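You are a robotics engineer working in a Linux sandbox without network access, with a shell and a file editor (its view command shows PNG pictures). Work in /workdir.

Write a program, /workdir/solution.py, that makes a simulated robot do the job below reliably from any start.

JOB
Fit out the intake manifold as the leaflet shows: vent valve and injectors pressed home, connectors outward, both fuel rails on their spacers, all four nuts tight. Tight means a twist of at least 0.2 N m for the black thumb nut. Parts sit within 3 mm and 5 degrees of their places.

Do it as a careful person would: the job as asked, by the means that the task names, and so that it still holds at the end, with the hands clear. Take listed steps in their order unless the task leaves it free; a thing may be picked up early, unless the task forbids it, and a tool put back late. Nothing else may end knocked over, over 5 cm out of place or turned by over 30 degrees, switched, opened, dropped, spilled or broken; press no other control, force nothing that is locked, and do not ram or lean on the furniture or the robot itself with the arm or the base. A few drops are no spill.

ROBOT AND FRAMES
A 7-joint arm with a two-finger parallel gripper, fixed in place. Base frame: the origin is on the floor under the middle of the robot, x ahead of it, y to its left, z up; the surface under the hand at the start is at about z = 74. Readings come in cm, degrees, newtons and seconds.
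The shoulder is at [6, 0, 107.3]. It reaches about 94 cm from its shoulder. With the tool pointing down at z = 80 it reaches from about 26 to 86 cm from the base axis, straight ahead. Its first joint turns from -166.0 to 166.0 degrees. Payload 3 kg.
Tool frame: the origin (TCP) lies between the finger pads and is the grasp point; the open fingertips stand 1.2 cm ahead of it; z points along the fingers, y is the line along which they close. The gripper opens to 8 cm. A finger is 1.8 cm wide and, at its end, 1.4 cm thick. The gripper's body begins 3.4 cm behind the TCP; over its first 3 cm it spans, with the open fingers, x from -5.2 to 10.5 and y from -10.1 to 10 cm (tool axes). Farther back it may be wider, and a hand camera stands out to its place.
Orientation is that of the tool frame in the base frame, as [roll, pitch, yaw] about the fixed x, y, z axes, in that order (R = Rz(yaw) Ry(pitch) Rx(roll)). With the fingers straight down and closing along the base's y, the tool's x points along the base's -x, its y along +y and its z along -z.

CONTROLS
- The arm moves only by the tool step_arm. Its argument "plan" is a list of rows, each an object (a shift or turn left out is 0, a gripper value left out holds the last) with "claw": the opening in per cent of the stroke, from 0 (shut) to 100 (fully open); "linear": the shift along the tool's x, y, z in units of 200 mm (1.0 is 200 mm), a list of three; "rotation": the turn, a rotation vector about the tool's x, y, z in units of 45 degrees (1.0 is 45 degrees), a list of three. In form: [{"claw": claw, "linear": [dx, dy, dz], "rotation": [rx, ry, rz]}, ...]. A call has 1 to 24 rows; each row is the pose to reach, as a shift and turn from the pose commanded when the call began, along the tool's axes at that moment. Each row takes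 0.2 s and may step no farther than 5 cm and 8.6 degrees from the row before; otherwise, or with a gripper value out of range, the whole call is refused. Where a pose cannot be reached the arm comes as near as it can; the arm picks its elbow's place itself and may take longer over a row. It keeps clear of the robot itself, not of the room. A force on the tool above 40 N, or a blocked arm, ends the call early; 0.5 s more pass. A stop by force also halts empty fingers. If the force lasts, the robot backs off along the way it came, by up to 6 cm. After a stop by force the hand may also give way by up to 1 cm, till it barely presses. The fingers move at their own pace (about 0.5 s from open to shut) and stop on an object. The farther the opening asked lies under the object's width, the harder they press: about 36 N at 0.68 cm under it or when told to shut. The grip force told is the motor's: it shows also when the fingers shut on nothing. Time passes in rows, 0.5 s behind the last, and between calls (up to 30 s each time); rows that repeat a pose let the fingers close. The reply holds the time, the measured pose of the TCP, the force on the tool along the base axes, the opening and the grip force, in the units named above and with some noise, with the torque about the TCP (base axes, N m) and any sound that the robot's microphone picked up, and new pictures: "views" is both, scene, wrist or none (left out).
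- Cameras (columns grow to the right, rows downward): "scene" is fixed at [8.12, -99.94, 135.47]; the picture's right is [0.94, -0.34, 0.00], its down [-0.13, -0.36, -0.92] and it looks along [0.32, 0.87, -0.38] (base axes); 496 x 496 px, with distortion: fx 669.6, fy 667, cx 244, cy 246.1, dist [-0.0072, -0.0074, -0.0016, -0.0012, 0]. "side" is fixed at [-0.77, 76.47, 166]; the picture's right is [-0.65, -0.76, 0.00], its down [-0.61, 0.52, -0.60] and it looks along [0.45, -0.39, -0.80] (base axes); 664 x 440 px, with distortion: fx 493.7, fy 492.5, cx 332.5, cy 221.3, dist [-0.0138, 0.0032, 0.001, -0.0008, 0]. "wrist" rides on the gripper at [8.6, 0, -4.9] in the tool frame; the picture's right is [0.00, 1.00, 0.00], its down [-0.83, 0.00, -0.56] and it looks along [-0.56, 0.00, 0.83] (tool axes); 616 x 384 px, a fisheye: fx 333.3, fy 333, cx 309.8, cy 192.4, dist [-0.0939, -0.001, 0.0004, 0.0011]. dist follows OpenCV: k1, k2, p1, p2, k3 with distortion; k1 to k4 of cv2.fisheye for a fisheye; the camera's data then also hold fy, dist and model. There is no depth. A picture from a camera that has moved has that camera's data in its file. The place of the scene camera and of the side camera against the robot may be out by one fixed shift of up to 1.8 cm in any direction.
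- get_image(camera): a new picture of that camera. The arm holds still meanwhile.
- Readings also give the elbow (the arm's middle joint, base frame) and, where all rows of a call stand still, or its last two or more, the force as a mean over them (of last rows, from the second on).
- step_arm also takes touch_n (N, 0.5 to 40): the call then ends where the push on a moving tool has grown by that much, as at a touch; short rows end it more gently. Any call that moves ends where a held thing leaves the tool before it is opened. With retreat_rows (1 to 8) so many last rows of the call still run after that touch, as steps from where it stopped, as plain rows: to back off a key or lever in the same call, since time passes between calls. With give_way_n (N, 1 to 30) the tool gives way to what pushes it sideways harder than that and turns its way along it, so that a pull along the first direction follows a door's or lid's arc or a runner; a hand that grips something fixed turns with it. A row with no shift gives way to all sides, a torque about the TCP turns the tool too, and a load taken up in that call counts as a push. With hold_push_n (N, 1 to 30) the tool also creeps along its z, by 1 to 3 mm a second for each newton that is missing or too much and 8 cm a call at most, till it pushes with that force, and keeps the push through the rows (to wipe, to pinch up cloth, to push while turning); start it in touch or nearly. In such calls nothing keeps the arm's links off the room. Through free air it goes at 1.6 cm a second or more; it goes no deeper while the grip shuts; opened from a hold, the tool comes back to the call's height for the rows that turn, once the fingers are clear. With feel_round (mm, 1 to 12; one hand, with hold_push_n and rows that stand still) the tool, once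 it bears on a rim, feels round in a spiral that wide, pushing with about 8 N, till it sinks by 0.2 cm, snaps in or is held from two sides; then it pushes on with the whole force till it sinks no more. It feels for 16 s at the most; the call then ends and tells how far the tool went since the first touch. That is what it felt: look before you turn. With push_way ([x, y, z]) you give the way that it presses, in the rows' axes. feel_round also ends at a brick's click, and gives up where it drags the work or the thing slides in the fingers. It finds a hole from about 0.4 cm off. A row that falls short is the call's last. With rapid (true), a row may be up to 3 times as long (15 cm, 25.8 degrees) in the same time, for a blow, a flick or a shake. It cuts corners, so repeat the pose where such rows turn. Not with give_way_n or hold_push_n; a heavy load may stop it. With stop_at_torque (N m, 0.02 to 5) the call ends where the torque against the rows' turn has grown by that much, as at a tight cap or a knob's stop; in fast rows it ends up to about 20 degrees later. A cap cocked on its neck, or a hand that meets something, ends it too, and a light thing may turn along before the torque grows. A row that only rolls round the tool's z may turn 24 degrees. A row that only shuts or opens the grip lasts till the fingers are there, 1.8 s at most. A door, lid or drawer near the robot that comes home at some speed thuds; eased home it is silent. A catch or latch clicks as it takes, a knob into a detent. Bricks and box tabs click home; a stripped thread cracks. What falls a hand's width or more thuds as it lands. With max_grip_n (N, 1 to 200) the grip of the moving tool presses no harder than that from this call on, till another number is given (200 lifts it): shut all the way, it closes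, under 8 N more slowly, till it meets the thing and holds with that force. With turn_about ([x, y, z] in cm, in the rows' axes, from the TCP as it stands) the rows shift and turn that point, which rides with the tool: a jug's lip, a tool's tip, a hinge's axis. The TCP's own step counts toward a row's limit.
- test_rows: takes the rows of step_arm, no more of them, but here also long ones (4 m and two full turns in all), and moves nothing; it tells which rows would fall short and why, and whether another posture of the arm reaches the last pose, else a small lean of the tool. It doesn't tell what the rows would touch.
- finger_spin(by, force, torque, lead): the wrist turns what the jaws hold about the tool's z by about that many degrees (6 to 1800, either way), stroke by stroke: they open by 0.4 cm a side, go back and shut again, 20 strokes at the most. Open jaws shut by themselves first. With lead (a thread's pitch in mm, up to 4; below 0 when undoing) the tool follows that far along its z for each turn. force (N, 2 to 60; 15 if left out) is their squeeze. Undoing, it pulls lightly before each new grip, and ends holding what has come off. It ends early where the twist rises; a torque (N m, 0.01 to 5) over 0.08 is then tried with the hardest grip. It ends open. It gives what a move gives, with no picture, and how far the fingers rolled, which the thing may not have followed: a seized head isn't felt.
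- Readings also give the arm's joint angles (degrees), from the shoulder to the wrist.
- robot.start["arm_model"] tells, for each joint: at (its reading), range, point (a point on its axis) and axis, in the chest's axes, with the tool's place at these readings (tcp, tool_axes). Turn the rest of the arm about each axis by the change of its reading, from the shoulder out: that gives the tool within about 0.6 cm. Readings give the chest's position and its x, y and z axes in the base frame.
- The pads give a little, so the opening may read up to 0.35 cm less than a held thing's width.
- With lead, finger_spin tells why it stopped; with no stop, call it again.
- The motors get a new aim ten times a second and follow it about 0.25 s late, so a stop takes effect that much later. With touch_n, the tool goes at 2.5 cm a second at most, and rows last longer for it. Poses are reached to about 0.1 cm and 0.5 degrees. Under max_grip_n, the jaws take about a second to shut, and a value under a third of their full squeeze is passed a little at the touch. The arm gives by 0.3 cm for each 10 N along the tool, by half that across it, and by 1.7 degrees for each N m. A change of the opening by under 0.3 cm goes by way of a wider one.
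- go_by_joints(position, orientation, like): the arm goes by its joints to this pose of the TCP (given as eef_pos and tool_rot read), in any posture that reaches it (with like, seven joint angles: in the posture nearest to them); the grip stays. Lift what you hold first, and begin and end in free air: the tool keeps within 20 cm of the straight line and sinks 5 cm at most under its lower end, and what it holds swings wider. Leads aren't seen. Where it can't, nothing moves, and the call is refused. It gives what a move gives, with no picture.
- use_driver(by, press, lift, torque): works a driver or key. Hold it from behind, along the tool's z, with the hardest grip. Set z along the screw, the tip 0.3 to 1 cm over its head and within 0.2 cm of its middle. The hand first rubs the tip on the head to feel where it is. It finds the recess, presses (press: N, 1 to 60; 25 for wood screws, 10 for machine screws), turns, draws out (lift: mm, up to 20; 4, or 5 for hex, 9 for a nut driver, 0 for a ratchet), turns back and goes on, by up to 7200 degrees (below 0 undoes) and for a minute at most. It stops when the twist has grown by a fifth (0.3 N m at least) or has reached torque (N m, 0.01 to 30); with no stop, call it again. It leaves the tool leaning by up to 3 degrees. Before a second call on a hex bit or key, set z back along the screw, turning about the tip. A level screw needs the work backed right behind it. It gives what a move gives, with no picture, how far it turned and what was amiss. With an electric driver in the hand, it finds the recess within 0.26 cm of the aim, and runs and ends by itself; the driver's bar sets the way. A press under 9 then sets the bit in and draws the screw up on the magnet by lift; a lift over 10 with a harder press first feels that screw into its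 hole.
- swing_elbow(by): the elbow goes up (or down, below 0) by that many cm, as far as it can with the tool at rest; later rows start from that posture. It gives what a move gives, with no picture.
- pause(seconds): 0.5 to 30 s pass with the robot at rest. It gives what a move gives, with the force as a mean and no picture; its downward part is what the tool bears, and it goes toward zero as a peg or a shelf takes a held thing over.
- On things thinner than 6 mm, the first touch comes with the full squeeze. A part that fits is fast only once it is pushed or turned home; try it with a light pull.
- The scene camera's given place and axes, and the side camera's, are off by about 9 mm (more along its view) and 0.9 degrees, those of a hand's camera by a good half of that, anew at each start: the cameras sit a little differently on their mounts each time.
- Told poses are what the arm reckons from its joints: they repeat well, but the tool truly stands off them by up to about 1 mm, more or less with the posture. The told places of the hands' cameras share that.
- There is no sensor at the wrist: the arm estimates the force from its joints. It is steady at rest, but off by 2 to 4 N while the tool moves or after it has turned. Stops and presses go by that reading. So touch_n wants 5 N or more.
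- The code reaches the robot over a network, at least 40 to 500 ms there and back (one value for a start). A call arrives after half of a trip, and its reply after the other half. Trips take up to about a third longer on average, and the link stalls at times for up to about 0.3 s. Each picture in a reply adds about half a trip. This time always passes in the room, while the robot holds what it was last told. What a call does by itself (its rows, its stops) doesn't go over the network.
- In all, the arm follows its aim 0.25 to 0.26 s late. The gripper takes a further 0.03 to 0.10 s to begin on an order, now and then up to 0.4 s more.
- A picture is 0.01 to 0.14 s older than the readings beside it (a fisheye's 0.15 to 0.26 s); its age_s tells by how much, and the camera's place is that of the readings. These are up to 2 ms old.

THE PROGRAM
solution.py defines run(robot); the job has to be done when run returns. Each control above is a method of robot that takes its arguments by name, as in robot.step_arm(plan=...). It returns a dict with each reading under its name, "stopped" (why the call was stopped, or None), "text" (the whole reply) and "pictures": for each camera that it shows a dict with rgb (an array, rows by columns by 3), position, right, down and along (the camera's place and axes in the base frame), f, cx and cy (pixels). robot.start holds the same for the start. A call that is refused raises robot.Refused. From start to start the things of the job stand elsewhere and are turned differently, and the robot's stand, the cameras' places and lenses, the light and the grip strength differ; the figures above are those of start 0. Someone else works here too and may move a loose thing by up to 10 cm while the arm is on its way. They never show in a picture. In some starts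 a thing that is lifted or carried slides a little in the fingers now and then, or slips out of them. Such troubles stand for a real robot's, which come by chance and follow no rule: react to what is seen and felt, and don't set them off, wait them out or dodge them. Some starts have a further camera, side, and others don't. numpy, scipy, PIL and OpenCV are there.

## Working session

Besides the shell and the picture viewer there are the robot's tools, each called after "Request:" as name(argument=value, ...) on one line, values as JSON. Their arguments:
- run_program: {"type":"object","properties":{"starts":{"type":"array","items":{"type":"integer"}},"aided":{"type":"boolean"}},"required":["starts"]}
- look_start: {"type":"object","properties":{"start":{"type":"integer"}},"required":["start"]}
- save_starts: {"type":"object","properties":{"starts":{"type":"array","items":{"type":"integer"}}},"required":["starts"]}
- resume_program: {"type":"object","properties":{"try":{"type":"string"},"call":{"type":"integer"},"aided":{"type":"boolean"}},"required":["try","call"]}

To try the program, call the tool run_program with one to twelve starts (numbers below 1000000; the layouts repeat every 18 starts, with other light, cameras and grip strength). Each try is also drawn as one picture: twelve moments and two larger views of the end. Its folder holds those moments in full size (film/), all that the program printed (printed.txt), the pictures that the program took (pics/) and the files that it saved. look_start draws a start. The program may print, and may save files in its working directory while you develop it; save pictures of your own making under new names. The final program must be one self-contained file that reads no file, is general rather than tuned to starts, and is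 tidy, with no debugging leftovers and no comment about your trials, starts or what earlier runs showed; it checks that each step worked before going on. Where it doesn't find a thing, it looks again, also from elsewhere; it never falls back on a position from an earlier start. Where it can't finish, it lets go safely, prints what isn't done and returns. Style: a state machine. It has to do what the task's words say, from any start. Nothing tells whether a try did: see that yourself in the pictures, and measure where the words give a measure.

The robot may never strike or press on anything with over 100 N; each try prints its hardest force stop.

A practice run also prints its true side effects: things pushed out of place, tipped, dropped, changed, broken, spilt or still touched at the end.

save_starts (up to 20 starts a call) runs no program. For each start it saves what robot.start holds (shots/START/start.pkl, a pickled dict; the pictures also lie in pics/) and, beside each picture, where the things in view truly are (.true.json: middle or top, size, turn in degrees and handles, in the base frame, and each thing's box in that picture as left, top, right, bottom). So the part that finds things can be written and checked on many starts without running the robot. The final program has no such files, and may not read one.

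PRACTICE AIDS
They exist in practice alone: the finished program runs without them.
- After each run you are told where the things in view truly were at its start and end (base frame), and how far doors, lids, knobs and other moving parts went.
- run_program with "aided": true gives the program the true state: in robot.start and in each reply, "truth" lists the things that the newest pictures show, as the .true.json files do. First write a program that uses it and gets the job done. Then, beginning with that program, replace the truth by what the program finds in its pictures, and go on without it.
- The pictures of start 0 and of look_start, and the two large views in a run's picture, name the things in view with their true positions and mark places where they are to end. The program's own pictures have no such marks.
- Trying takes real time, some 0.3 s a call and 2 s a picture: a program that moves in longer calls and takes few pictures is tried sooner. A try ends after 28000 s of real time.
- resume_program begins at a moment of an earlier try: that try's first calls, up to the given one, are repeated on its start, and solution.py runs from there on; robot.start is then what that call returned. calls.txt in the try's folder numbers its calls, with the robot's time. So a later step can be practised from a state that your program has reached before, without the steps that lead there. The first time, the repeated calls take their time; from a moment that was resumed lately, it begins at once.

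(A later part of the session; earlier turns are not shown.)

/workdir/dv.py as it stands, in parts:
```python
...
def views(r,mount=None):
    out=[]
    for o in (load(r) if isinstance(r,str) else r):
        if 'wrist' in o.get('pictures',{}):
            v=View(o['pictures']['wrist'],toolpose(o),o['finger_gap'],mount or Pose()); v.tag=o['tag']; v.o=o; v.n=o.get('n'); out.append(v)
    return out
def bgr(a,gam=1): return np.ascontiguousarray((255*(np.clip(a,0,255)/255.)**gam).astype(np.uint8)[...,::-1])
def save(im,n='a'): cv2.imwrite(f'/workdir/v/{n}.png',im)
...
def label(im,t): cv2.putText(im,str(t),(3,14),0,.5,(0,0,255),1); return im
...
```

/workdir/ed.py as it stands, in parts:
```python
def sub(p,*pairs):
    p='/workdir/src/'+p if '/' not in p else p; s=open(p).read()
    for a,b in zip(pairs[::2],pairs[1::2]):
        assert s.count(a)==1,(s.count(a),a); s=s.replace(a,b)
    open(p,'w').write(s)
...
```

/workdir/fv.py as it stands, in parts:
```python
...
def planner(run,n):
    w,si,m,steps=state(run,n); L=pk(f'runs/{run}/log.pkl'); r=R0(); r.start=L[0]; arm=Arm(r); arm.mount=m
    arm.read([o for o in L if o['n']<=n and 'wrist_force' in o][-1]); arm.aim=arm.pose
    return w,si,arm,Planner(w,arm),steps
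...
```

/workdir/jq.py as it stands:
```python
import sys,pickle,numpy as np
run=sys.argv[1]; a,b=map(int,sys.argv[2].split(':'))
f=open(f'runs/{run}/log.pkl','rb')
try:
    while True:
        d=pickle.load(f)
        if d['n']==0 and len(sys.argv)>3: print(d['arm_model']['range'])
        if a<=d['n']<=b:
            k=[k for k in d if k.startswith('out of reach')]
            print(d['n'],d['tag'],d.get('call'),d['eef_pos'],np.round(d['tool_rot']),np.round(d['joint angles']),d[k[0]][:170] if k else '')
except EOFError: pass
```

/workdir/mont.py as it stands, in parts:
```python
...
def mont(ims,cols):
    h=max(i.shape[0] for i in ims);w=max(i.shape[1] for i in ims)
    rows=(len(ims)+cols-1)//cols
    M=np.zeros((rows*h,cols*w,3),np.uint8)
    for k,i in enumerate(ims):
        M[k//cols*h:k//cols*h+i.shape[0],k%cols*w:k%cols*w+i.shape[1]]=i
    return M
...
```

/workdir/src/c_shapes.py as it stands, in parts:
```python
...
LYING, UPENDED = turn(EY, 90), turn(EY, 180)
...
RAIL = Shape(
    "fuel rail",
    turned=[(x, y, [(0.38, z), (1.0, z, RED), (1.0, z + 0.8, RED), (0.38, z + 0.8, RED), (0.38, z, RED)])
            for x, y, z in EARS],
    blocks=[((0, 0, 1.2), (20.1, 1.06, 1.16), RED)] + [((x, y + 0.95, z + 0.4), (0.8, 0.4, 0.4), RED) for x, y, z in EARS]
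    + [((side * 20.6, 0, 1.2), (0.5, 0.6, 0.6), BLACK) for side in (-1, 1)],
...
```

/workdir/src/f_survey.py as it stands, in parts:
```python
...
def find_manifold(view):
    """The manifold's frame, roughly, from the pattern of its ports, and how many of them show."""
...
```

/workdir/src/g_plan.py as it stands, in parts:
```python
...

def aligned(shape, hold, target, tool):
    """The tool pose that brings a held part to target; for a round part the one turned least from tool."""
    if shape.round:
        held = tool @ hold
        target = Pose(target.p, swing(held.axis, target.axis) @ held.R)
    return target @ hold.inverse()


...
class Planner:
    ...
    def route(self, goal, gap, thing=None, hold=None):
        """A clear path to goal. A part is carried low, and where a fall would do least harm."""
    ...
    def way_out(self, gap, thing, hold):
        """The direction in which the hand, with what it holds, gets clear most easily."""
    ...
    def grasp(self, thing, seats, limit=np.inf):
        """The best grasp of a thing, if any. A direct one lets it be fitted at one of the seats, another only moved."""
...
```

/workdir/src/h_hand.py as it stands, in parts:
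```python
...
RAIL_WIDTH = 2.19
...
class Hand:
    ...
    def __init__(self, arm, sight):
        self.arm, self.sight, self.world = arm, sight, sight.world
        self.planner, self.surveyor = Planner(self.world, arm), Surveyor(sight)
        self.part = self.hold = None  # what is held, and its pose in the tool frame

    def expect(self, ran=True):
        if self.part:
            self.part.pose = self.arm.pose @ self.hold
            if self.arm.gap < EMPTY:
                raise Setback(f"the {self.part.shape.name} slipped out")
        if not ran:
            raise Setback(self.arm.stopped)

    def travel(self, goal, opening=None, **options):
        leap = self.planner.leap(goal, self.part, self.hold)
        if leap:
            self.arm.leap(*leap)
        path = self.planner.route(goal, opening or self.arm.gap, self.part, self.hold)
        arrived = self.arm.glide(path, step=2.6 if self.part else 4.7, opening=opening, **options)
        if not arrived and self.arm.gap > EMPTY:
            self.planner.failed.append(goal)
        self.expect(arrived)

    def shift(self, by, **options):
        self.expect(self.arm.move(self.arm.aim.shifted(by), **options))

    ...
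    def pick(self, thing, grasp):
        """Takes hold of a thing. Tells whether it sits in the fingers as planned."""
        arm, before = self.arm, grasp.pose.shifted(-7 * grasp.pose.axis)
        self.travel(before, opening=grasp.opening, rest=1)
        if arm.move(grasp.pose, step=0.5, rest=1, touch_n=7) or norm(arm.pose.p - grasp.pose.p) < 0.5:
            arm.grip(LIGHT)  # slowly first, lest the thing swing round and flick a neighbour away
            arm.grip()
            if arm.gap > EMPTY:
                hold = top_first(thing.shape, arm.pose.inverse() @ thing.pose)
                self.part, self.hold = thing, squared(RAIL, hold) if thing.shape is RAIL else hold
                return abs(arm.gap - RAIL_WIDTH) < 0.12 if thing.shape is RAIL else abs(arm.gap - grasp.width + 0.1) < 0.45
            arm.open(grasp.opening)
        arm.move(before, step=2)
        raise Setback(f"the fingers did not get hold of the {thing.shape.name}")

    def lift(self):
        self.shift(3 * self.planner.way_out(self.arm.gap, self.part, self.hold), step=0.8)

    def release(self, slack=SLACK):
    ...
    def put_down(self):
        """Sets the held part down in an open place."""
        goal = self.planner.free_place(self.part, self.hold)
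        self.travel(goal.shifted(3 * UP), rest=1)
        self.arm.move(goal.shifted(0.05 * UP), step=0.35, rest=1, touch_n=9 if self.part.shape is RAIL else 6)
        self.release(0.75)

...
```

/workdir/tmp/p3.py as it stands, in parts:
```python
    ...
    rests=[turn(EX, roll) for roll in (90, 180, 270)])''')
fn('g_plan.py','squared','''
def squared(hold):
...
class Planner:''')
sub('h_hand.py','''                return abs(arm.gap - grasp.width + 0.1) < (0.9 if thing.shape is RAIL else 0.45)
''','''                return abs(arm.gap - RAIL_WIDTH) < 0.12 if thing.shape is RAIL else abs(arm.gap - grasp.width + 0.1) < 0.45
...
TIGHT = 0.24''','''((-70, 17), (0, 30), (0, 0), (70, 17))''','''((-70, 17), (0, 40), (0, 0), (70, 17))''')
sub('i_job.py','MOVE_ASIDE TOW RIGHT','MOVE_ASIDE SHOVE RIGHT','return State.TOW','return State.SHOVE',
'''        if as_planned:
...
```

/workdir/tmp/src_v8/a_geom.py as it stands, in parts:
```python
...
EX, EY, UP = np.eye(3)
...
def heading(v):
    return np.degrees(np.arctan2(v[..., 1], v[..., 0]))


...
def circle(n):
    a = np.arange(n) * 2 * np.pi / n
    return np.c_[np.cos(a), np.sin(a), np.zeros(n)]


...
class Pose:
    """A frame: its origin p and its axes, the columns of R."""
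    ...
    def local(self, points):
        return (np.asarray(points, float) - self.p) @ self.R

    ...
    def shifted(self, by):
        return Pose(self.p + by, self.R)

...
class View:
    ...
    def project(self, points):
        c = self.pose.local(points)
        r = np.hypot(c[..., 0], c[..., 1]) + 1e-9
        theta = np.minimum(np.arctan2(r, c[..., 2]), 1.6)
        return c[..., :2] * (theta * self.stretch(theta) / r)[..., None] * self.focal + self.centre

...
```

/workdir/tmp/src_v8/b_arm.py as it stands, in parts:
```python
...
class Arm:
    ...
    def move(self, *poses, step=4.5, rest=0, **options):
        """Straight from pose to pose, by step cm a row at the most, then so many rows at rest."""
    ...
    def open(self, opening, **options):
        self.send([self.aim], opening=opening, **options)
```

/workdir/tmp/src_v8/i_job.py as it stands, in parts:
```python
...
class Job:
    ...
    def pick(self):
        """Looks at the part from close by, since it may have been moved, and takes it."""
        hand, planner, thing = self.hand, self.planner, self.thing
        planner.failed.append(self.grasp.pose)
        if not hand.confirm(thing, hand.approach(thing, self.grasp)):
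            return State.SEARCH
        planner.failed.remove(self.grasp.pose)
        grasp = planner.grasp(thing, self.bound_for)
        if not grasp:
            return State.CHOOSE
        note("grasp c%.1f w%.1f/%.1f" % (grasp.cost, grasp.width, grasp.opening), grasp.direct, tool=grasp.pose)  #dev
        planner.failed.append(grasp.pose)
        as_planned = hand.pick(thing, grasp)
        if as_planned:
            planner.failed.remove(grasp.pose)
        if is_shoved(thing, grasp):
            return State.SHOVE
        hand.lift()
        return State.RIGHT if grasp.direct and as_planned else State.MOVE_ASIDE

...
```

```bash
cd /workdir && python3 - <<'E'
from fv import *
V=views('005_start2')
ims=[]
for v in V:
    if v.n in (3,5,9,10,11,4):
        p=v.project(np.array([[63.5,31.2,76.]]))[0]
        im=bgr(v.rgb,.75); im=cv2.resize(im,None,fx=1.0,fy=1.0)
        cv2.circle(im,(int(p[0]),int(p[1])),14,(255,0,255),1)
        ims.append(label(im,v.n))
save(mont(ims,2))
for v in V[:6]:
    f,c=find_manifold(v)
    if f: print(v.n,c,f.p,heading(f.R[:,0]),f.local([63.5,31.2,75.5]))
E
cat src/d_world.py
```

```text
0 0.0 [58.14 28.02 73.14] -44.98484305823628 [1.54 6.04 2.36]
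1 0.0 [49.9  36.03 72.89] -44.13313876084142 [13.12  6.    2.61]
2 7.886615378435538 [57.75 28.1  73.71] -44.83231737475575 [1.89 6.25 1.79]
3 7.9342909387492755 [57.81 28.16 73.53] -44.999999999954994 [1.87 6.17 1.97]
4 6.9432265827891575 [57.9  28.04 73.57] -44.899930814265204 [1.73 6.19 1.93]
5 7.994214966965373 [58.02 28.17 73.5 ] -44.999999999955 [1.73 6.01 2.  ]
# ------------------------------------------------------------------------------ world

class Thing:
    def __init__(self, shape, pose, score=1.0, views=(), seat=None):
        self.shape, self.pose, self.score = shape, pose, score
        self.seat = seat    # where it is fitted
        self.views = views  # the pictures it was found in
        self.hemmed = None  # whether parts yet to be fitted would bar the way to it

    @property
    def middle(self):
        return self.pose(self.shape.middle)


class Seat:
    """A part's place in the manifold's frame, and how far above it the part first meets its bore or stud."""

    def __init__(self, shape, place, depth):
        self.shape, self.depth = shape, depth
        self.pose = Pose(place, turn(UP, 0 if place[1] >= 0 else 180))
        self.cramped = (shape is INJECTOR) * ramp(norm(level(place - VENT)), 21, 11)
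        self.fast = False   # its part has snapped in, or is pressed or screwed down
        self.sound = False  # its part was found to be as it should
        self.done = False   # nothing more is to be done here
        self.corrections = 0


def leaflet_steps():
    """The seats, step by step."""
    return [[Seat(VALVE, VENT - 1.1 * UP, 1.1)],
            [Seat(INJECTOR, port - 1.3 * UP, 1.3) for port in PORTS],
            [Seat(SPACER, post, 5.3) for post in POSTS],
            [Seat(RAIL, np.array([0, side * PORT_ROW, 10.4]), 2.3) for side in (-1, 1)],
            [Seat(NUT, post + 3.8 * UP, 1.5) for post in POSTS]]


def hand_boxes(gap):
    """The hand's bulk in the tool frame, as rows of middle and half sizes. The fingers come first."""
    spans = [((-x, x), side * (gap / 2 + np.array(y)), z) for x, y, z in
             ((0.9, (0, 1.4), (-0.8, 1.2)), (0.95, (0.1, 1.85), (-1.6, -0.8)), (1.05, (0.3, 2.55), (-3.4, -1.6)))
             for side in (-1, 1)]
    spans += [((-2, 2), (-10.1, 10.1), (-9, -3.4)), ((-5.3, -2), (-1.7, 1.7), (-9, -4.5)),
              ((-3.2, 3.2), (-10.3, 10.3), (-12.3, -8.3)), ((6.3, 11), (-1.8, 1.8), (-9.5, -5.1)),
              ((2, 6.5), (-1.8, 1.8), (-10, -7.3)), ((-4.6, 4.6), (-4.6, 4.6), (-27, -10)),
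              ((-3.2, 3.2), (-9, -4), (-16, -11))]
    spans = np.array(spans)
    return np.c_[spans.mean(2), np.ptp(spans, axis=2) / 2]


def solids_of(things):
    """Middles, axes, half sizes and radii of all the boxes and rods of these things."""
    middles = np.concatenate([t.pose(t.shape.solids[:, :3]) for t in things])
    axes = np.concatenate([[t.pose.R] * len(t.shape.solids) for t in things])
    sizes = np.concatenate([t.shape.solids[:, 3:] for t in things])
    return middles, axes, sizes[:, :3], sizes[:, 3]


def clearance(poses, boxes, things, enough=2.0):
    """For each pose the gap between boxes that ride on it and the things; negative where they overlap."""
    p, R = stack(poses)
    middles, axes, half, radius = solids_of(things)
    bounds = half + radius[:, None] * [1, 1, 0]
    least = np.full(len(p), enough)
    for box in boxes:
        between = (p + R @ box[:3])[:, None] - middles
        rough = norm(np.maximum(abs(np.einsum("psi,sij->psj", between, axes)) - bounds, 0)) - norm(box[3:6])
        i, k = np.nonzero(rough < least[:, None])
        own = np.swapaxes(R[i], 1, 2) @ axes[k]
        offset = np.einsum("ni,nij->nj", between[i, k], axes[k])
        crossed = np.cross(own[:, :, None], np.eye(3)).reshape(-1, 9, 3)
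        lines = unit(np.concatenate([own, np.broadcast_to(np.eye(3), own.shape), crossed + 1e-6], 1))
        gaps = (abs(lines @ offset[..., None]) - abs(lines) @ half[k][..., None])[..., 0]
        gaps -= radius[k, None] * norm(lines[..., :2]) + abs(lines @ np.swapaxes(own, 1, 2)) @ box[3:6]
        np.minimum.at(least, i, gaps.max(1, initial=-99))
    return least


def lowest(poses, boxes):
    p, R = stack(poses)
    return p[:, 2] + (R[:, 2] @ boxes[:, :3].T - abs(R[:, 2]) @ boxes[:, 3:6].T).min(1)


class World:
    """What is known to be on the bench."""

    def __init__(self, frame):
        self.manifold, self.casting = Thing(MANIFOLD, frame), Thing(CASTING, frame)
        self.things = [self.manifold, self.casting]
        self.mat = None  # the outline of the bench's top

    @property
    def frame(self):
        return self.manifold.pose

    @property
    def bench(self):
        return self.frame.p[2]

    @property
    def bulky(self):
        return [t for t in self.things if t.shape is not PEGS]

    def others(self, *skipped):
        return [t for t in self.things if t not in skipped]

    def loose(self, shape):
        return [t for t in self.things if t.shape is shape and t.seat is None]

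    def fitted(self, shape):
        return [t for t in self.things if t.shape is shape and t.seat is not None]

    def margin(self, point):
        """How far inside the bench's edge a point lies."""
        return cv2.pointPolygonTest(self.mat, (float(point[0]), float(point[1])), True)

    def floor(self, point):
        """Height of what a thing at this point would lie on."""
        middles, axes, half, _ = solids_of([t for t in self.things if t.shape in (CASTING, RACK, BOARD, BLOCK)])
        drop = enter_boxes(np.einsum("si,sij->sj", point - middles, axes), -axes[:, 2], half).min()
        return max(self.bench, point[2] - drop)

    @staticmethod
    def explains(view, pixel, things):
        """Whether one of these things lies along the pixel's ray."""
        if not things:
            return False
        middles, axes, half, radius = solids_of(things)
        eye = np.einsum("si,sij->sj", view.pose.p - middles, axes)
        return np.isfinite(enter_boxes(eye, view.ray(pixel) @ axes, half + radius[:, None] * [0.9, 0.9, 0] + 0.1)).any()

    @staticmethod
    def beside_fingers(view, points):
        fingers, rays = hand_boxes(view.gap)[:6], (points - view.pose.p) @ view.tool.R
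        return enter_boxes(view.tool.local(view.pose.p) - fingers[:, :3], rays[:, None], fingers[:, 3:] + 0.1).min(1) > 1

    def hidden(self, eye, points, skipped=()):
        """Which points have a known thing in front of them."""
        rays, hidden = points - eye, np.zeros(len(points), bool)
        middles, axes, half, radius = solids_of(self.others(*skipped))
        half = half + radius[:, None] * [0.9, 0.9, 0]
        cone = angle(rays, rays.mean(0)).max() + np.degrees(np.arcsin(np.minimum(1, norm(half) / norm(middles - eye))))
        for k in np.nonzero((angle(middles - eye, rays.mean(0)) < cone) | (norm(half) > norm(middles - eye)))[0]:
            hidden |= enter_boxes((eye - middles[k]) @ axes[k], rays @ axes[k], half[k]) < 1 - 0.3 / norm(rays)
        return hidden

    def shows(self, view, points, skipped=()):
        """Which points lie in the picture with neither a finger nor a known thing in front."""
        seen = view.holds(view.project(points))
        if seen.any():
            seen[seen] = self.beside_fingers(view, points[seen]) & ~self.hidden(view.pose.p, points[seen], skipped)
        return seen
```

View /workdir/v/a.png

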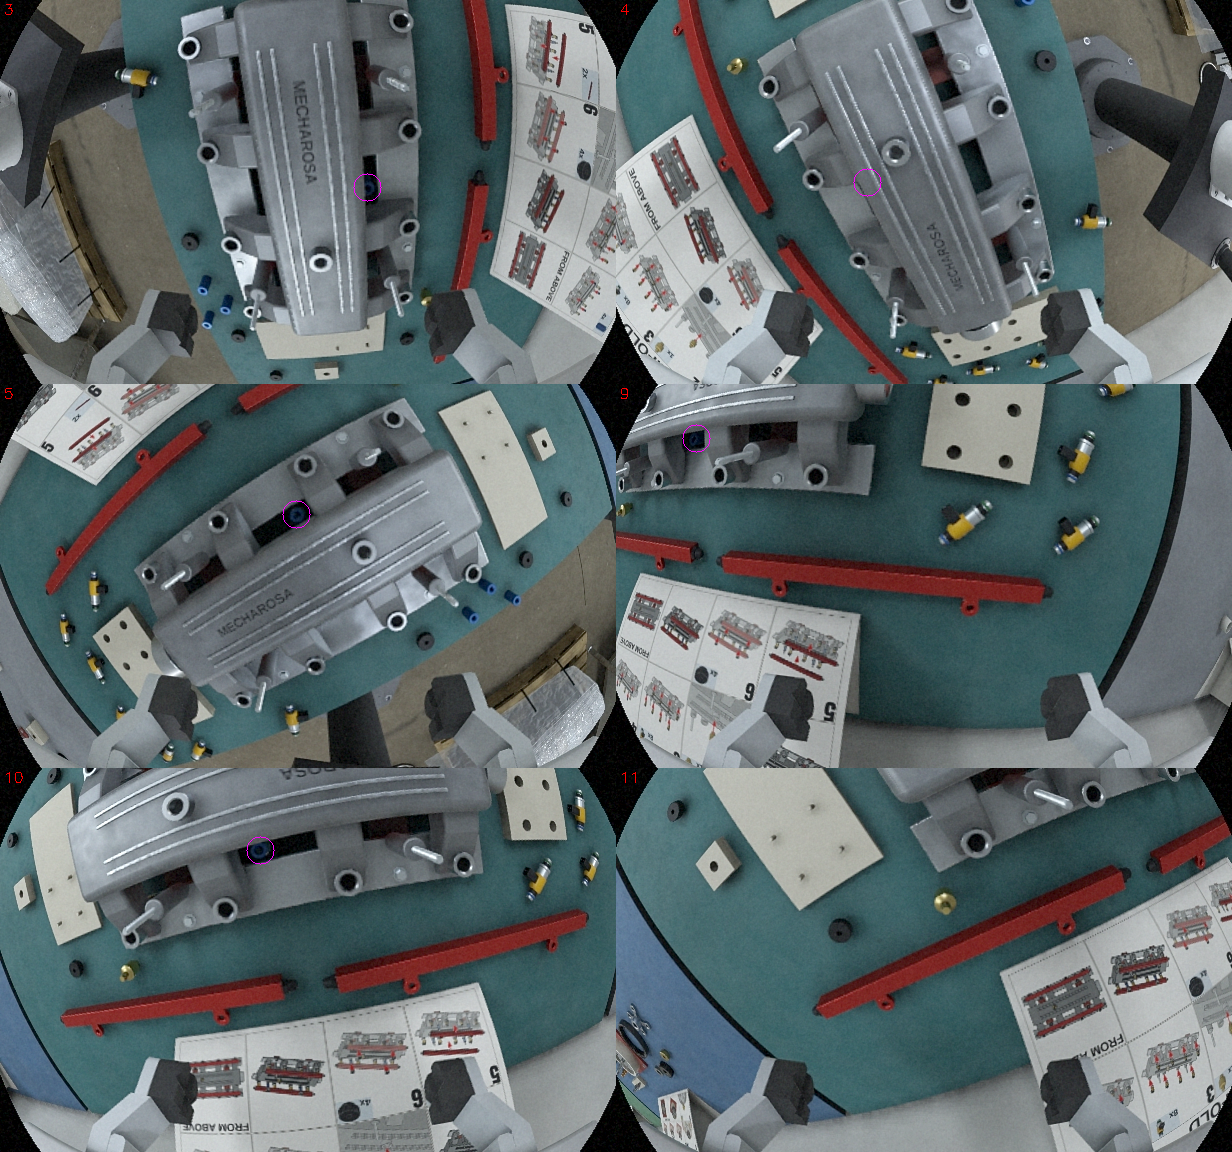

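```bash
cd /workdir && python3 ls.py 035_start173 222:262 v | cut -c1-330
```

```text
  #222 3 p=[56.96 .63 83.03] F=[-2.0 -3.2 4.1] gap=3.53/30
  #223 3 p=[56.96 .63 83.03] F=[-3.0 -3.3 6.9] gap=3.53/30
  #224 3 p=[56.96 .63 83.03] F=[-4.0 -3.3 9.4] gap=3.53/30
  #225 3 p=[56.96 .63 83.03] F=[-5.0 -3.5 12.4] gap=3.53/30
home True [.02 -.01 -.14] snap
  #226 1 p=[56.96 .63 83.03] F=[.2 -3.4 -1.1] gap=4.44/0
  #227 4 p=[59.12 1.52 87.5] F=[1.8 -1.3 -2.0] gap=4.44/0
== CHECK injector t=628
  #228 11P p=[52.98 .61 92.74] F=[.9 .7 -1.3] gap=8.01/0
  #229 10P p=[61.48 .66 92.58] F=[.7 -2.2 -.3] gap=8.01/0
check .71 [.09 -.05 -.1] [-.7 -.5 -1.9] at [-16.9 -11. 8.2] t1 TRUE [.09 -.09 .01] t0 y-137.0/43
== CHOOSE injector t=634
== PICK injector t=634
  #230 17P p=[48.21 -.43 82.49] F=[.4 -1.2 -.1] gap=7.00/0
confirm 3 .78 [.26 2.49] at [-10.4 -15.2 .7] t91 TRUE [-.02 -.05 -.1] t90 y175.0/-0
grasp c11.2 w3.8/5.2 False [-10.8 -17. 1.4] h90 p0 r0
  #231 go_by_joints p=[48.64 .53 82.45] F=[-1.1 -.5 -1.3] gap=7.00/0
  #232 4 p=[48.7 .64 82.53] F=[.8 -.4 -2.2] gap=5.21/0
  #233 15 {touch_n: 7} p=[48.69 .68 75.5] F=[-1.6 1.1 3.4] gap=5.21/0
  #234 1 {max_grip_n: 3} p=[48.65 .71 75.5] F=[-2.3 1.7 3.0] gap=2.83/4
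  #235 1 {max_grip_n: 200} p=[48.32 .79 75.5] F=[-10.1 5.3 5.0] gap=2.45/31
  #236 4 p=[48.48 .73 78.55] F=[-5.8 2.8 2.5] gap=1.78/32
== MOVE_ASIDE injector t=655
  #237 24 p=[55.13 -5.93 92.78] F=[.1 1.8 3.3] gap=1.78/33 row 12: the force on the tool passed its limit at 40 N (the
SETBACK stopped in row 12: the force on the tool passed its limit at 40 N (the readings are from after the stop); the commanded pose is now the measured one
== RECOVER injector t=660
  #238 1 {max_grip_n: 200} p=[55.21 -5.9 92.76] F=[.2 1.2 3.0] gap=1.78/33
  #239 3 p=[55.21 -5.88 94.74] F=[.2 1.3 2.0] gap=1.78/33
== MOVE_ASIDE injector t=662
  #240 24 p=[56.19 -11.93 88.95] F=[-1.7 2.0 5.2] gap=1.78/33 row 8: the force on the tool passed its limit at 40 N (the
SETBACK stopped in row 8: the force on the tool passed its limit at 40 N (the readings are from after the stop); the commanded pose is now the measured one
== RECOVER injector t=667
  #241 1 {max_grip_n: 200} p=[56.23 -11.89 88.95] F=[-1.1 1.7 3.9] gap=1.78/33
  #242 3 p=[56.22 -11.87 90.93] F=[-.7 .0 2.6] gap=1.78/33
== MOVE_ASIDE injector t=669
  #243 24 p=[42.3 -25.9 89.04] F=[-.2 1.1 2.0] gap=1.78/33 row 13: the force on the tool passed its limit at 40 N (the
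SETBACK stopped in row 13: the force on the tool passed its limit at 40 N (the readings are from after the stop); the commanded pose is now the measured one
== RECOVER injector t=675
  #244 1 {max_grip_n: 200} p=[42.32 -25.88 89.04] F=[-1.1 1.1 1.8] gap=1.78/33
  #245 3 p=[42.34 -25.94 91.04] F=[-.6 1.0 1.2] gap=1.78/33
== MOVE_ASIDE injector t=677
  #246 24 p=[54.55 -14.36 88.79] F=[.4 .8 6.2] gap=1.78/30 row 10: the force on the tool passed its limit at 40 N (the
SETBACK stopped in row 10: the force on the tool passed its limit at 40 N (the readings are from after the stop); the commanded pose is now the measured one
== RECOVER injector t=682
  #247 1 {max_grip_n: 200} p=[54.58 -14.37 88.76] F=[1.5 -1.3 7.6] gap=1.78/32
  #248 3 p=[54.42 -14.33 90.47] F=[.1 .5 -1.3] gap=1.78/33
== MOVE_ASIDE injector t=684
  #249 18 p=[53.86 -15.51 88.52] F=[-.6 .4 3.9] gap=0.66/0 row 5: the force on the tool passed its limit at 43 N (the
SETBACK the injector slipped out
== RECOVER injector t=688
  #250 1 p=[53.88 -15.49 88.66] F=[.5 1.5 3.1] gap=1.61/0
  #251 4 p=[53.82 -15.45 94.2] F=[.8 -.6 1.3] gap=1.61/0
== SEARCH injector t=691
  #252 11P p=[55.21 -16.2 103.9] F=[-1.9 1.8 2.7] gap=7.98/0
  #253 go_by_joints p=[54.49 -18.11 103.81] F=[.1 -1.2 -.2] gap=7.98/0
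  #254 5P p=[54.5 -18.11 103.68] F=[-1.2 -.6 .7] gap=7.98/0
== CHOOSE injector t=700
== PICK injector t=700
  #255 10P p=[54.82 -15.62 91.31] F=[-1.4 -1.3 2.0] gap=4.97/0
confirm 3 .70 [.13 8.3] at [-3.1 -1.6 9.9] t95 TRUE [.06 -.15 -.13] t96 y10.0/-134
grasp c2.8 w3.6/5.0 True [-3.6 -1.3 10.5] h148 p0 r1
  #256 4 p=[54.78 -15.81 91.54] F=[-.2 .7 .5] gap=4.97/0
  #257 15 {touch_n: 7} p=[54.76 -15.6 84.67] F=[.6 .2 3.1] gap=4.97/0 row 15: TOUCH ask
  #258 1 {max_grip_n: 3} p=[54.76 -15.6 84.66] F=[.7 .5 2.3] gap=3.53/5
  #259 1 {max_grip_n: 200} p=[54.76 -15.6 84.66] F=[.9 .5 2.2] gap=3.46/31
  #260 4 p=[54.73 -15.6 87.62] F=[-.6 .0 -1.2] gap=3.46/31
== RIGHT injector t=715
  #261 21 p=[36.16 -32.24 85.77] F=[.3 -1.6 .3] gap=3.46/31
  #262 3 {max_grip_n: 3} p=[36.16 -32.24 85.76] F=[.2 -1.6 .4] gap=3.53/5
```

```bash
cd /workdir && python3 jq.py 035_start173 226:252 | cut -c1-200
```

```text
226 FIT step_arm [56.96, 0.63, 83.03] [ 180.  -24. -156.] [ 20.  28. -17. 117.  -0.  59. -20.] 
227 FIT step_arm [59.12, 1.52, 87.5] [ 180.  -24. -156.] [ 20.  26. -17. 112.  -1.  66. -20.] 
228 CHECK step_arm [52.98, 0.61, 92.74] [ 180.   11. -180.] [ 21.  -3. -20. 150.  -2.  22.   1.] 
229 CHECK step_arm [61.48, 0.66, 92.58] [ 180.  -34. -179.] [ 15.  33. -18.  93.   8.  90.  -6.] 
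230 PICK step_arm [48.21, -0.43, 82.49] [-180.   10.  135.] [ 30.  11. -30. 156. -12.   8.  58.] 
231 PICK go_by_joints [48.64, 0.53, 82.45] [-180.    0.  135.] [  1.  10.  -1. 151.  -0.  18.  46.] 
232 PICK step_arm [48.7, 0.64, 82.53] [180.  -0. 135.] [  1.  10.   0. 151.   1.  19.  45.] 
233 PICK step_arm [48.69, 0.68, 75.5] [180.  -0. 135.] [  1.  24.   0. 148.   1.   8.  44.] 
234 PICK step_arm [48.65, 0.71, 75.5] [180.  -0. 135.] [  1.  23.   0. 148.   1.   8.  45.] 
235 PICK step_arm [48.32, 0.79, 75.5] [-180.   -1.  135.] [  1.  23.   0. 148.   2.   9.  45.] 
236 PICK step_arm [48.48, 0.73, 78.55] [-180.   -0.  135.] [  1.  18.  -0. 150.   1.  13.  45.] 
237 MOVE_ASIDE step_arm [55.13, -5.93, 92.78] [-180.    0.  135.] [ -2.   4.  -5. 138.   0.  39.  38.] 
238 RECOVER step_arm [55.21, -5.9, 92.76] [-180.    0.  135.] [ -2.   4.  -5. 138.   0.  38.  38.] 
239 RECOVER step_arm [55.21, -5.88, 94.74] [-180.    0.  135.] [ -2.   2.  -5. 137.  -0.  42.  38.] 
240 MOVE_ASIDE step_arm [56.19, -11.93, 88.95] [180.   0. 135.] [ -6.  11.  -7. 134.   3.  34.  30.] 
241 RECOVER step_arm [56.23, -11.89, 88.95] [180.   0. 135.] [ -6.  11.  -7. 134.   3.  34.  30.] 
242 RECOVER step_arm [56.22, -11.87, 90.93] [180.   0. 135.] [ -6.   9.  -7. 134.   2.  37.  30.] 
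243 MOVE_ASIDE step_arm [42.3, -25.9, 89.04] [180.   0. 135.] [-18.   2. -18. 148.   2.  30.   8.] 
244 RECOVER step_arm [42.32, -25.88, 89.04] [180.   0. 135.] [-18.   2. -18. 148.   2.  30.   8.] 
245 RECOVER step_arm [42.34, -25.94, 91.04] [180.   0. 135.] [-18.  -1. -18. 148.  -0.  34.  10.] 
246 MOVE_ASIDE step_arm [54.55, -14.36, 88.79] [-178.    1.  135.] [ -7.  10.  -9. 136.   0.  34.  29.] 
247 RECOVER step_arm [54.58, -14.37, 88.76] [-179.    1.  135.] [ -7.  10.  -9. 136.   1.  33.  29.] 
248 RECOVER step_arm [54.42, -14.33, 90.47] [-179.    0.  135.] [ -7.   8.  -9. 136.   1.  36.  28.] 
249 MOVE_ASIDE step_arm [53.86, -15.51, 88.52] [180.   1. 135.] [ -8.  10.  -9. 138.   2.  31.  26.] 
250 RECOVER step_arm [53.88, -15.49, 88.66] [180.   1. 135.] [ -8.  10.  -9. 138.   2.  31.  26.] 
251 RECOVER step_arm [53.82, -15.45, 94.2] [180.   1. 135.] [ -8.   3. -10. 137.   0.  39.  27.] 
252 SEARCH step_arm [55.21, -16.2, 103.9] [180. -18.  91.] [-11.   1. -13. 122.  18.  66.  57.] 
```

```bash
cd /workdir && python3 ls.py 035_start174 52:86 v | cut -c1-230; echo; python3 ls.py 035_start171 382:400 v | cut -c1-230
```

```text
  #52 3 p=[44.63 27.7 85.98] F=[-8.2 -5.0 18.8] gap=1.90/29
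home True [.04 .23 -.05] snap
  #53 1 p=[44.68 27.72 85.97] F=[-.4 1.0 .3] gap=2.79/0
  #54 4 p=[44.86 27.72 90.73] F=[-.1 1.7 .4] gap=2.79/0
== CHECK vent valve t=194
  #55 14P p=[41.21 25.1 95.71] F=[3.3 3.1 -2.2] gap=7.96/0
  #56 10P p=[48.08 30.04 95.57] F=[2.9 .5 .2] gap=7.96/0
check .94 [-.03 .09 .05] [-1.9 -2. .] at [5.9 .2 11.3] t3
== CHOOSE vent valve t=200
== PICK injector t=200
  #57 12P p=[44.03 56.09 83.15] F=[4.2 2.1 .6] gap=3.19/0
confirm 3 .81 [.18 7.47] at [-14.7 17.4 1.] t66 TRUE [.23 -.73 -.23] t66 y100.0/-48
grasp c2.9 w1.9/3.4 True [-14.7 17.6 2.] h86 p29 r0
  #58 5 p=[45.07 56.79 82.14] F=[2.4 .5 .2] gap=3.38/0
  #59 15 {touch_n: 7} p=[42.97 54.97 77.38] F=[.3 1.0 -1.9] gap=3.38/0 row 14: TOUCH ask
  #60 3 p=[45.08 56.9 82.18] F=[.0 -.9 .0] gap=3.38/0
SETBACK the fingers did not get hold of the injector
== RECOVER injector t=213
  #61 3 p=[45.51 57.09 83.3] F=[-.1 -.2 -.3] gap=3.38/0 {out of reach approached as far as the arm can: row 2 (row 2: the arm is stretched; short by 1.4 cm and .0 degr
== SEARCH injector t=214
  #62 19P p=[41.17 54.73 94.82] F=[3.6 -.6 -2.2] gap=7.96/0
  #63 go_by_joints p=[42.84 53.55 94.74] F=[-1.8 3.2 .4] gap=7.96/0
  #64 5P p=[42.82 53.5 94.81] F=[-2.3 3.0 -.5] gap=7.96/0
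== CHOOSE injector t=226
== PICK injector t=226
  #65 9P p=[32.22 61.01 82.58] F=[-.5 3.5 -2.1] gap=4.98/0
confirm 3 .63 [.06 .38] at [-27.1 14.7 .9] t90 TRUE [-.1 .01 .09] t90 y56.0/-126
grasp c2.1 w3.7/5.0 True [-26.4 14.8 1.4] h-169 p0 r0
  #66 4 p=[32.22 61.01 82.59] F=[-.4 3.4 -2.1] gap=4.98/0
  #67 15 {touch_n: 7} p=[32.27 61.03 75.55] F=[-2.2 -1.2 2.0] gap=4.98/0
  #68 1 {max_grip_n: 3} p=[32.28 61.03 75.56] F=[-2.0 -1.1 1.6] gap=0.00/23
  #69 1 {max_grip_n: 200} p=[32.28 61.03 75.56] F=[-2.0 -.9 1.6] gap=0.00/22
  #70 1 p=[32.28 61.03 75.56] F=[-2.2 -1.0 1.6] gap=4.92/0
  #71 4 p=[32.22 60.96 82.56] F=[-1.9 -.7 -.4] gap=4.92/0
SETBACK the fingers did not get hold of the injector
== RECOVER injector t=248
  #72 3 p=[32.27 61.08 86.6] F=[-1.9 -1.6 2.7] gap=4.92/0
== SEARCH injector t=249
  #73 go_by_joints p=[30.48 61.37 94.75] F=[.8 -1.4 -1.0] gap=4.92/0
  #74 5P p=[30.45 61.43 94.84] F=[.3 -.9 -.9] gap=8.00/0
  #75 go_by_joints p=[32.38 60.55 94.81] F=[-1.5 -2.1 3.0] gap=8.00/0
  #76 5P p=[32.39 60.61 94.75] F=[-.6 -1.4 3.5] gap=8.00/0
== CHOOSE injector t=261
== PICK injector t=261
  #77 17P p=[16.26 31.62 82.33] F=[.2 -2.3 2.4] gap=5.00/0
confirm 3 .74 [.14 1.23] at [-16.8 -19.1 .9] t90 TRUE [-.1 -.03 .05] t90 y140.0/-39
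grasp c2.6 w3.7/5.0 True [-16.8 -18.5 1.6] h95 p9 r-1
  #78 4 p=[16.14 31.77 82.41] F=[1.4 -2.0 .8] gap=5.00/0
  #79 15 {touch_n: 7} p=[15.32 30.58 75.75] F=[-.8 .4 2.2] gap=5.00/0
  #80 1 {max_grip_n: 3} p=[15.29 30.59 75.77] F=[-1.0 .5 1.6] gap=3.57/2
  #81 1 {max_grip_n: 200} p=[15.29 30.59 75.77] F=[-.9 .7 1.7] gap=3.50/27
  #82 4 p=[15.32 30.58 78.75] F=[-.8 -.2 -1.6] gap=3.50/27
== RIGHT injector t=278
  #83 24 p=[42.07 7.09 81.19] F=[-3.0 -.2 .3] gap=3.46/26
  #84 15 p=[55.87 17.17 85.69] F=[-1.8 -.5 -.9] gap=3.46/26
  #85 3 {max_grip_n: 3} p=[55.87 17.16 85.68] F=[-1.7 -.2 -1.0] gap=3.53/5
  #86 18 {touch_n: 14} p=[55.83 17.14 80.78] F=[-.9 1.9 1.7] gap=3.53/2


  #382 8P p=[47.28 15.14 94.84] F=[1.0 -.7 -1.1] gap=7.96/0
  #383 12P p=[53.79 20.15 94.71] F=[.0 -2.7 -1.9] gap=7.96/0
check .88 [-.01 .1 -.19] [4.2 1.1 -.] at [11.2 -7.8 10.3] t4 TRUE [.05 -.05 -.17] t0 y147.0/135
== CHOOSE spacer t=1025
== PICK spacer t=1025
  #384 12P p=[78.55 9.38 83.37] F=[.7 -2.0 -1.5] gap=2.96/0
confirm 3 .87 [.05 32.63] at [37.9 6.1 1.5] t1 TRUE [-.01 -.04 .] t0 y111.0/-24
grasp c0.0 w1.6/3.0 True [37.9 6.1 2.4] h45 p0 r0
  #385 4 p=[78.56 9.38 83.38] F=[.5 -2.6 -1.9] gap=2.96/0
  #386 15 {touch_n: 7} p=[78.55 9.41 76.41] F=[.5 -.1 .2] gap=2.96/0
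  #387 1 {max_grip_n: 3} p=[78.55 9.41 76.43] F=[.3 -.6 .3] gap=0.00/0
  #388 1 {max_grip_n: 200} p=[78.55 9.42 76.43] F=[.7 -.5 .1] gap=0.00/0
  #389 1 p=[78.55 9.41 76.43] F=[1.1 -.3 .5] gap=3.00/0
  #390 4 p=[78.56 9.42 83.32] F=[.6 -.4 -1.0] gap=3.00/0
SETBACK the fingers did not get hold of the spacer
== RECOVER spacer t=1041
  #391 3 p=[78.53 9.44 87.47] F=[-.2 .4 -.7] gap=3.00/0
== SEARCH spacer t=1043
  #392 13P p=[78.06 10.36 94.69] F=[-.8 -2.6 -3.7] gap=7.99/0
  #393 go_by_joints p=[78.23 8.28 94.71] F=[1.2 3.2 1.2] gap=7.99/0
  #394 5P p=[78.23 8.28 94.7] F=[1.1 2.0 1.7] gap=7.99/0
== CHOOSE spacer t=1052
== PICK spacer t=1052
  #395 10P p=[84.35 11.44 83.36] F=[.3 1.7 .7] gap=2.96/0
confirm 3 .88 [.08 12.01] at [40.6 12.9 1.5] t0 TRUE [-.07 -.13 .06] t0 y131.0/-9
grasp c0.4 w1.6/3.0 True [40.6 12.9 2.4] h90 p-9 r0
  #396 4 p=[84.39 11.32 83.34] F=[.2 2.9 1.9] gap=2.96/0
  #397 15 {touch_n: 7} p=[85.18 12.21 76.45] F=[1.4 -.4 -.6] gap=2.96/0
  #398 1 {max_grip_n: 3} p=[85.19 12.21 76.45] F=[.6 -.7 -.7] gap=1.59/4
  #399 1 {max_grip_n: 200} p=[85.19 12.21 76.45] F=[.8 -.9 -.4] gap=1.52/36
  #400 4 p=[85.21 12.19 79.38] F=[-.2 -.4 -3.3] gap=1.52/36
== RIGHT spacer t=1067
== FIT spacer t=1067
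placing c0.1 [-11.18 7.8 9.] [-11.1 7.8 11.4] h129 p-10 r0
```

```bash
cd /workdir && cp -r src tmp/src_v9 && python3 - <<'E'
from ed import *
sub('g_plan.py','''def aligned(shape, hold, target, tool):''','''def dangling(shape):
    """A held part at its lowest, hanging by its end."""
    return Pose(shape.height * UP, UPENDED)


def aligned(shape, hold, target, tool):''')
sub('h_hand.py','''        self.part = self.hold = None  # what is held, and its pose in the tool frame
''','''        self.part = self.hold = None  # what is held, and its pose in the tool frame
        self.unsure = False           # whether the part may sit otherwise than that
''',
'''        leap = self.planner.leap(goal, self.part, self.hold)
        if leap:
            self.arm.leap(*leap)
        path = self.planner.route(goal, opening or self.arm.gap, self.part, self.hold)
''','''        hold = dangling(self.part.shape) if self.unsure else self.hold
        leap = self.planner.leap(goal, self.part, hold)
        if leap:
            self.arm.leap(*leap)
        path = self.planner.route(goal, opening or self.arm.gap, self.part, hold)
''',
'''            self.planner.failed.append(goal)
        self.expect(arrived)''','''            self.planner.failed.append(goal)
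            self.unsure = bool(self.part)
        self.expect(arrived)''',
'''        """Takes hold of a thing. Tells whether it sits in the fingers as planned."""''','''        """Takes hold of a thing. The opening tells whether it sits in the fingers as planned."""''',
'''                return abs(arm.gap - RAIL_WIDTH) < 0.12 if thing.shape is RAIL else abs(arm.gap - grasp.width + 0.1) < 0.45
''','''                self.unsure = abs(arm.gap - RAIL_WIDTH) > 0.12 if thing.shape is RAIL else abs(arm.gap - grasp.width + 0.1) > 0.45
                return
''',
'''        self.shift(3 * self.planner.way_out(self.arm.gap, self.part, self.hold), step=0.8)
''','''        gap = self.arm.gap
        self.shift(3 * self.planner.way_out(gap, self.part, self.hold), step=0.8)
        self.unsure |= self.arm.gap < gap - 0.5
''',
'''        self.part = self.hold = None
        arm.open(''','''        self.part, self.hold, self.unsure = None, None, False
        arm.open(''',
'''        self.travel(goal.shifted(3 * UP), rest=1)
        self.arm.move(goal.shifted(0.05''','''        self.travel(goal.shifted((3 + self.unsure * self.part.shape.height / 2) * UP), rest=1)
        self.arm.move(goal.shifted(0.05''')
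sub('i_job.py','''        as_planned = hand.pick(thing, grasp)
        if as_planned:
''','''        hand.pick(thing, grasp)
        if not hand.unsure:
''','''grasp.direct and as_planned''','''grasp.direct and not hand.unsure''')
E
grep -n "unsure" src/*.py; sed -n 244,256p src/g_plan.py; cat build.sh
```

```text
src/h_hand.py:23:        self.unsure = False           # whether the part may sit otherwise than that
src/h_hand.py:34:        hold = dangling(self.part.shape) if self.unsure else self.hold
src/h_hand.py:42:            self.unsure = bool(self.part)
src/h_hand.py:124:                self.unsure = abs(arm.gap - RAIL_WIDTH) > 0.12 if thing.shape is RAIL else abs(arm.gap - grasp.width + 0.1) > 0.45
src/h_hand.py:133:        self.unsure |= self.arm.gap < gap - 0.5
src/h_hand.py:139:        self.part, self.hold, self.unsure = None, None, False
src/h_hand.py:146:        self.travel(goal.shifted((3 + self.unsure * self.part.shape.height / 2) * UP), rest=1)
src/i_job.py:155:        if not hand.unsure:
src/i_job.py:160:        return State.RIGHT if grasp.direct and not hand.unsure else State.MOVE_ASIDE
        """Costs and poses, cheapest first."""
        options = []
        for (cost, way), pitch in itertools.product(self.closings(thing, direct), range(-40, 51 if direct else 71, 10)):
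            z = turn(way, pitch) @ unit(way * way[2] - UP)
            R = np.c_[np.cross(way, z), way, z]
            for more, place in self.grip_places(thing, R, direct):
                askew = direct and slant(top_first(thing.shape, Pose(place, R).inverse() @ thing.pose))
                more += (askew / 120) ** 4 if thing.shape is INJECTOR else abs(askew) / 40
                options.append((cost + more + (pitch / 45) ** 2 + CARRY * (not direct), Pose(place, R)))
        floors = lowest([pose for _, pose in options], hand_boxes(2))
        return sorted(itertools.compress(options, floors > self.world.bench + 0.1), key=first)

    def grasp(self, thing, seats, limit=np.inf):
#!/bin/bash
# build.sh dev ['extra python'] | build.sh final
cd /workdir
if [ "$1" = dev ]; then cat src/*.py ex/dev.py ex/devrun.py > solution.py; echo -e "$2" >> solution.py
else cat src/*.py | grep -v '#dev$' > solution.py; fi
python3 -m py_compile solution.py && wc -l solution.py
```

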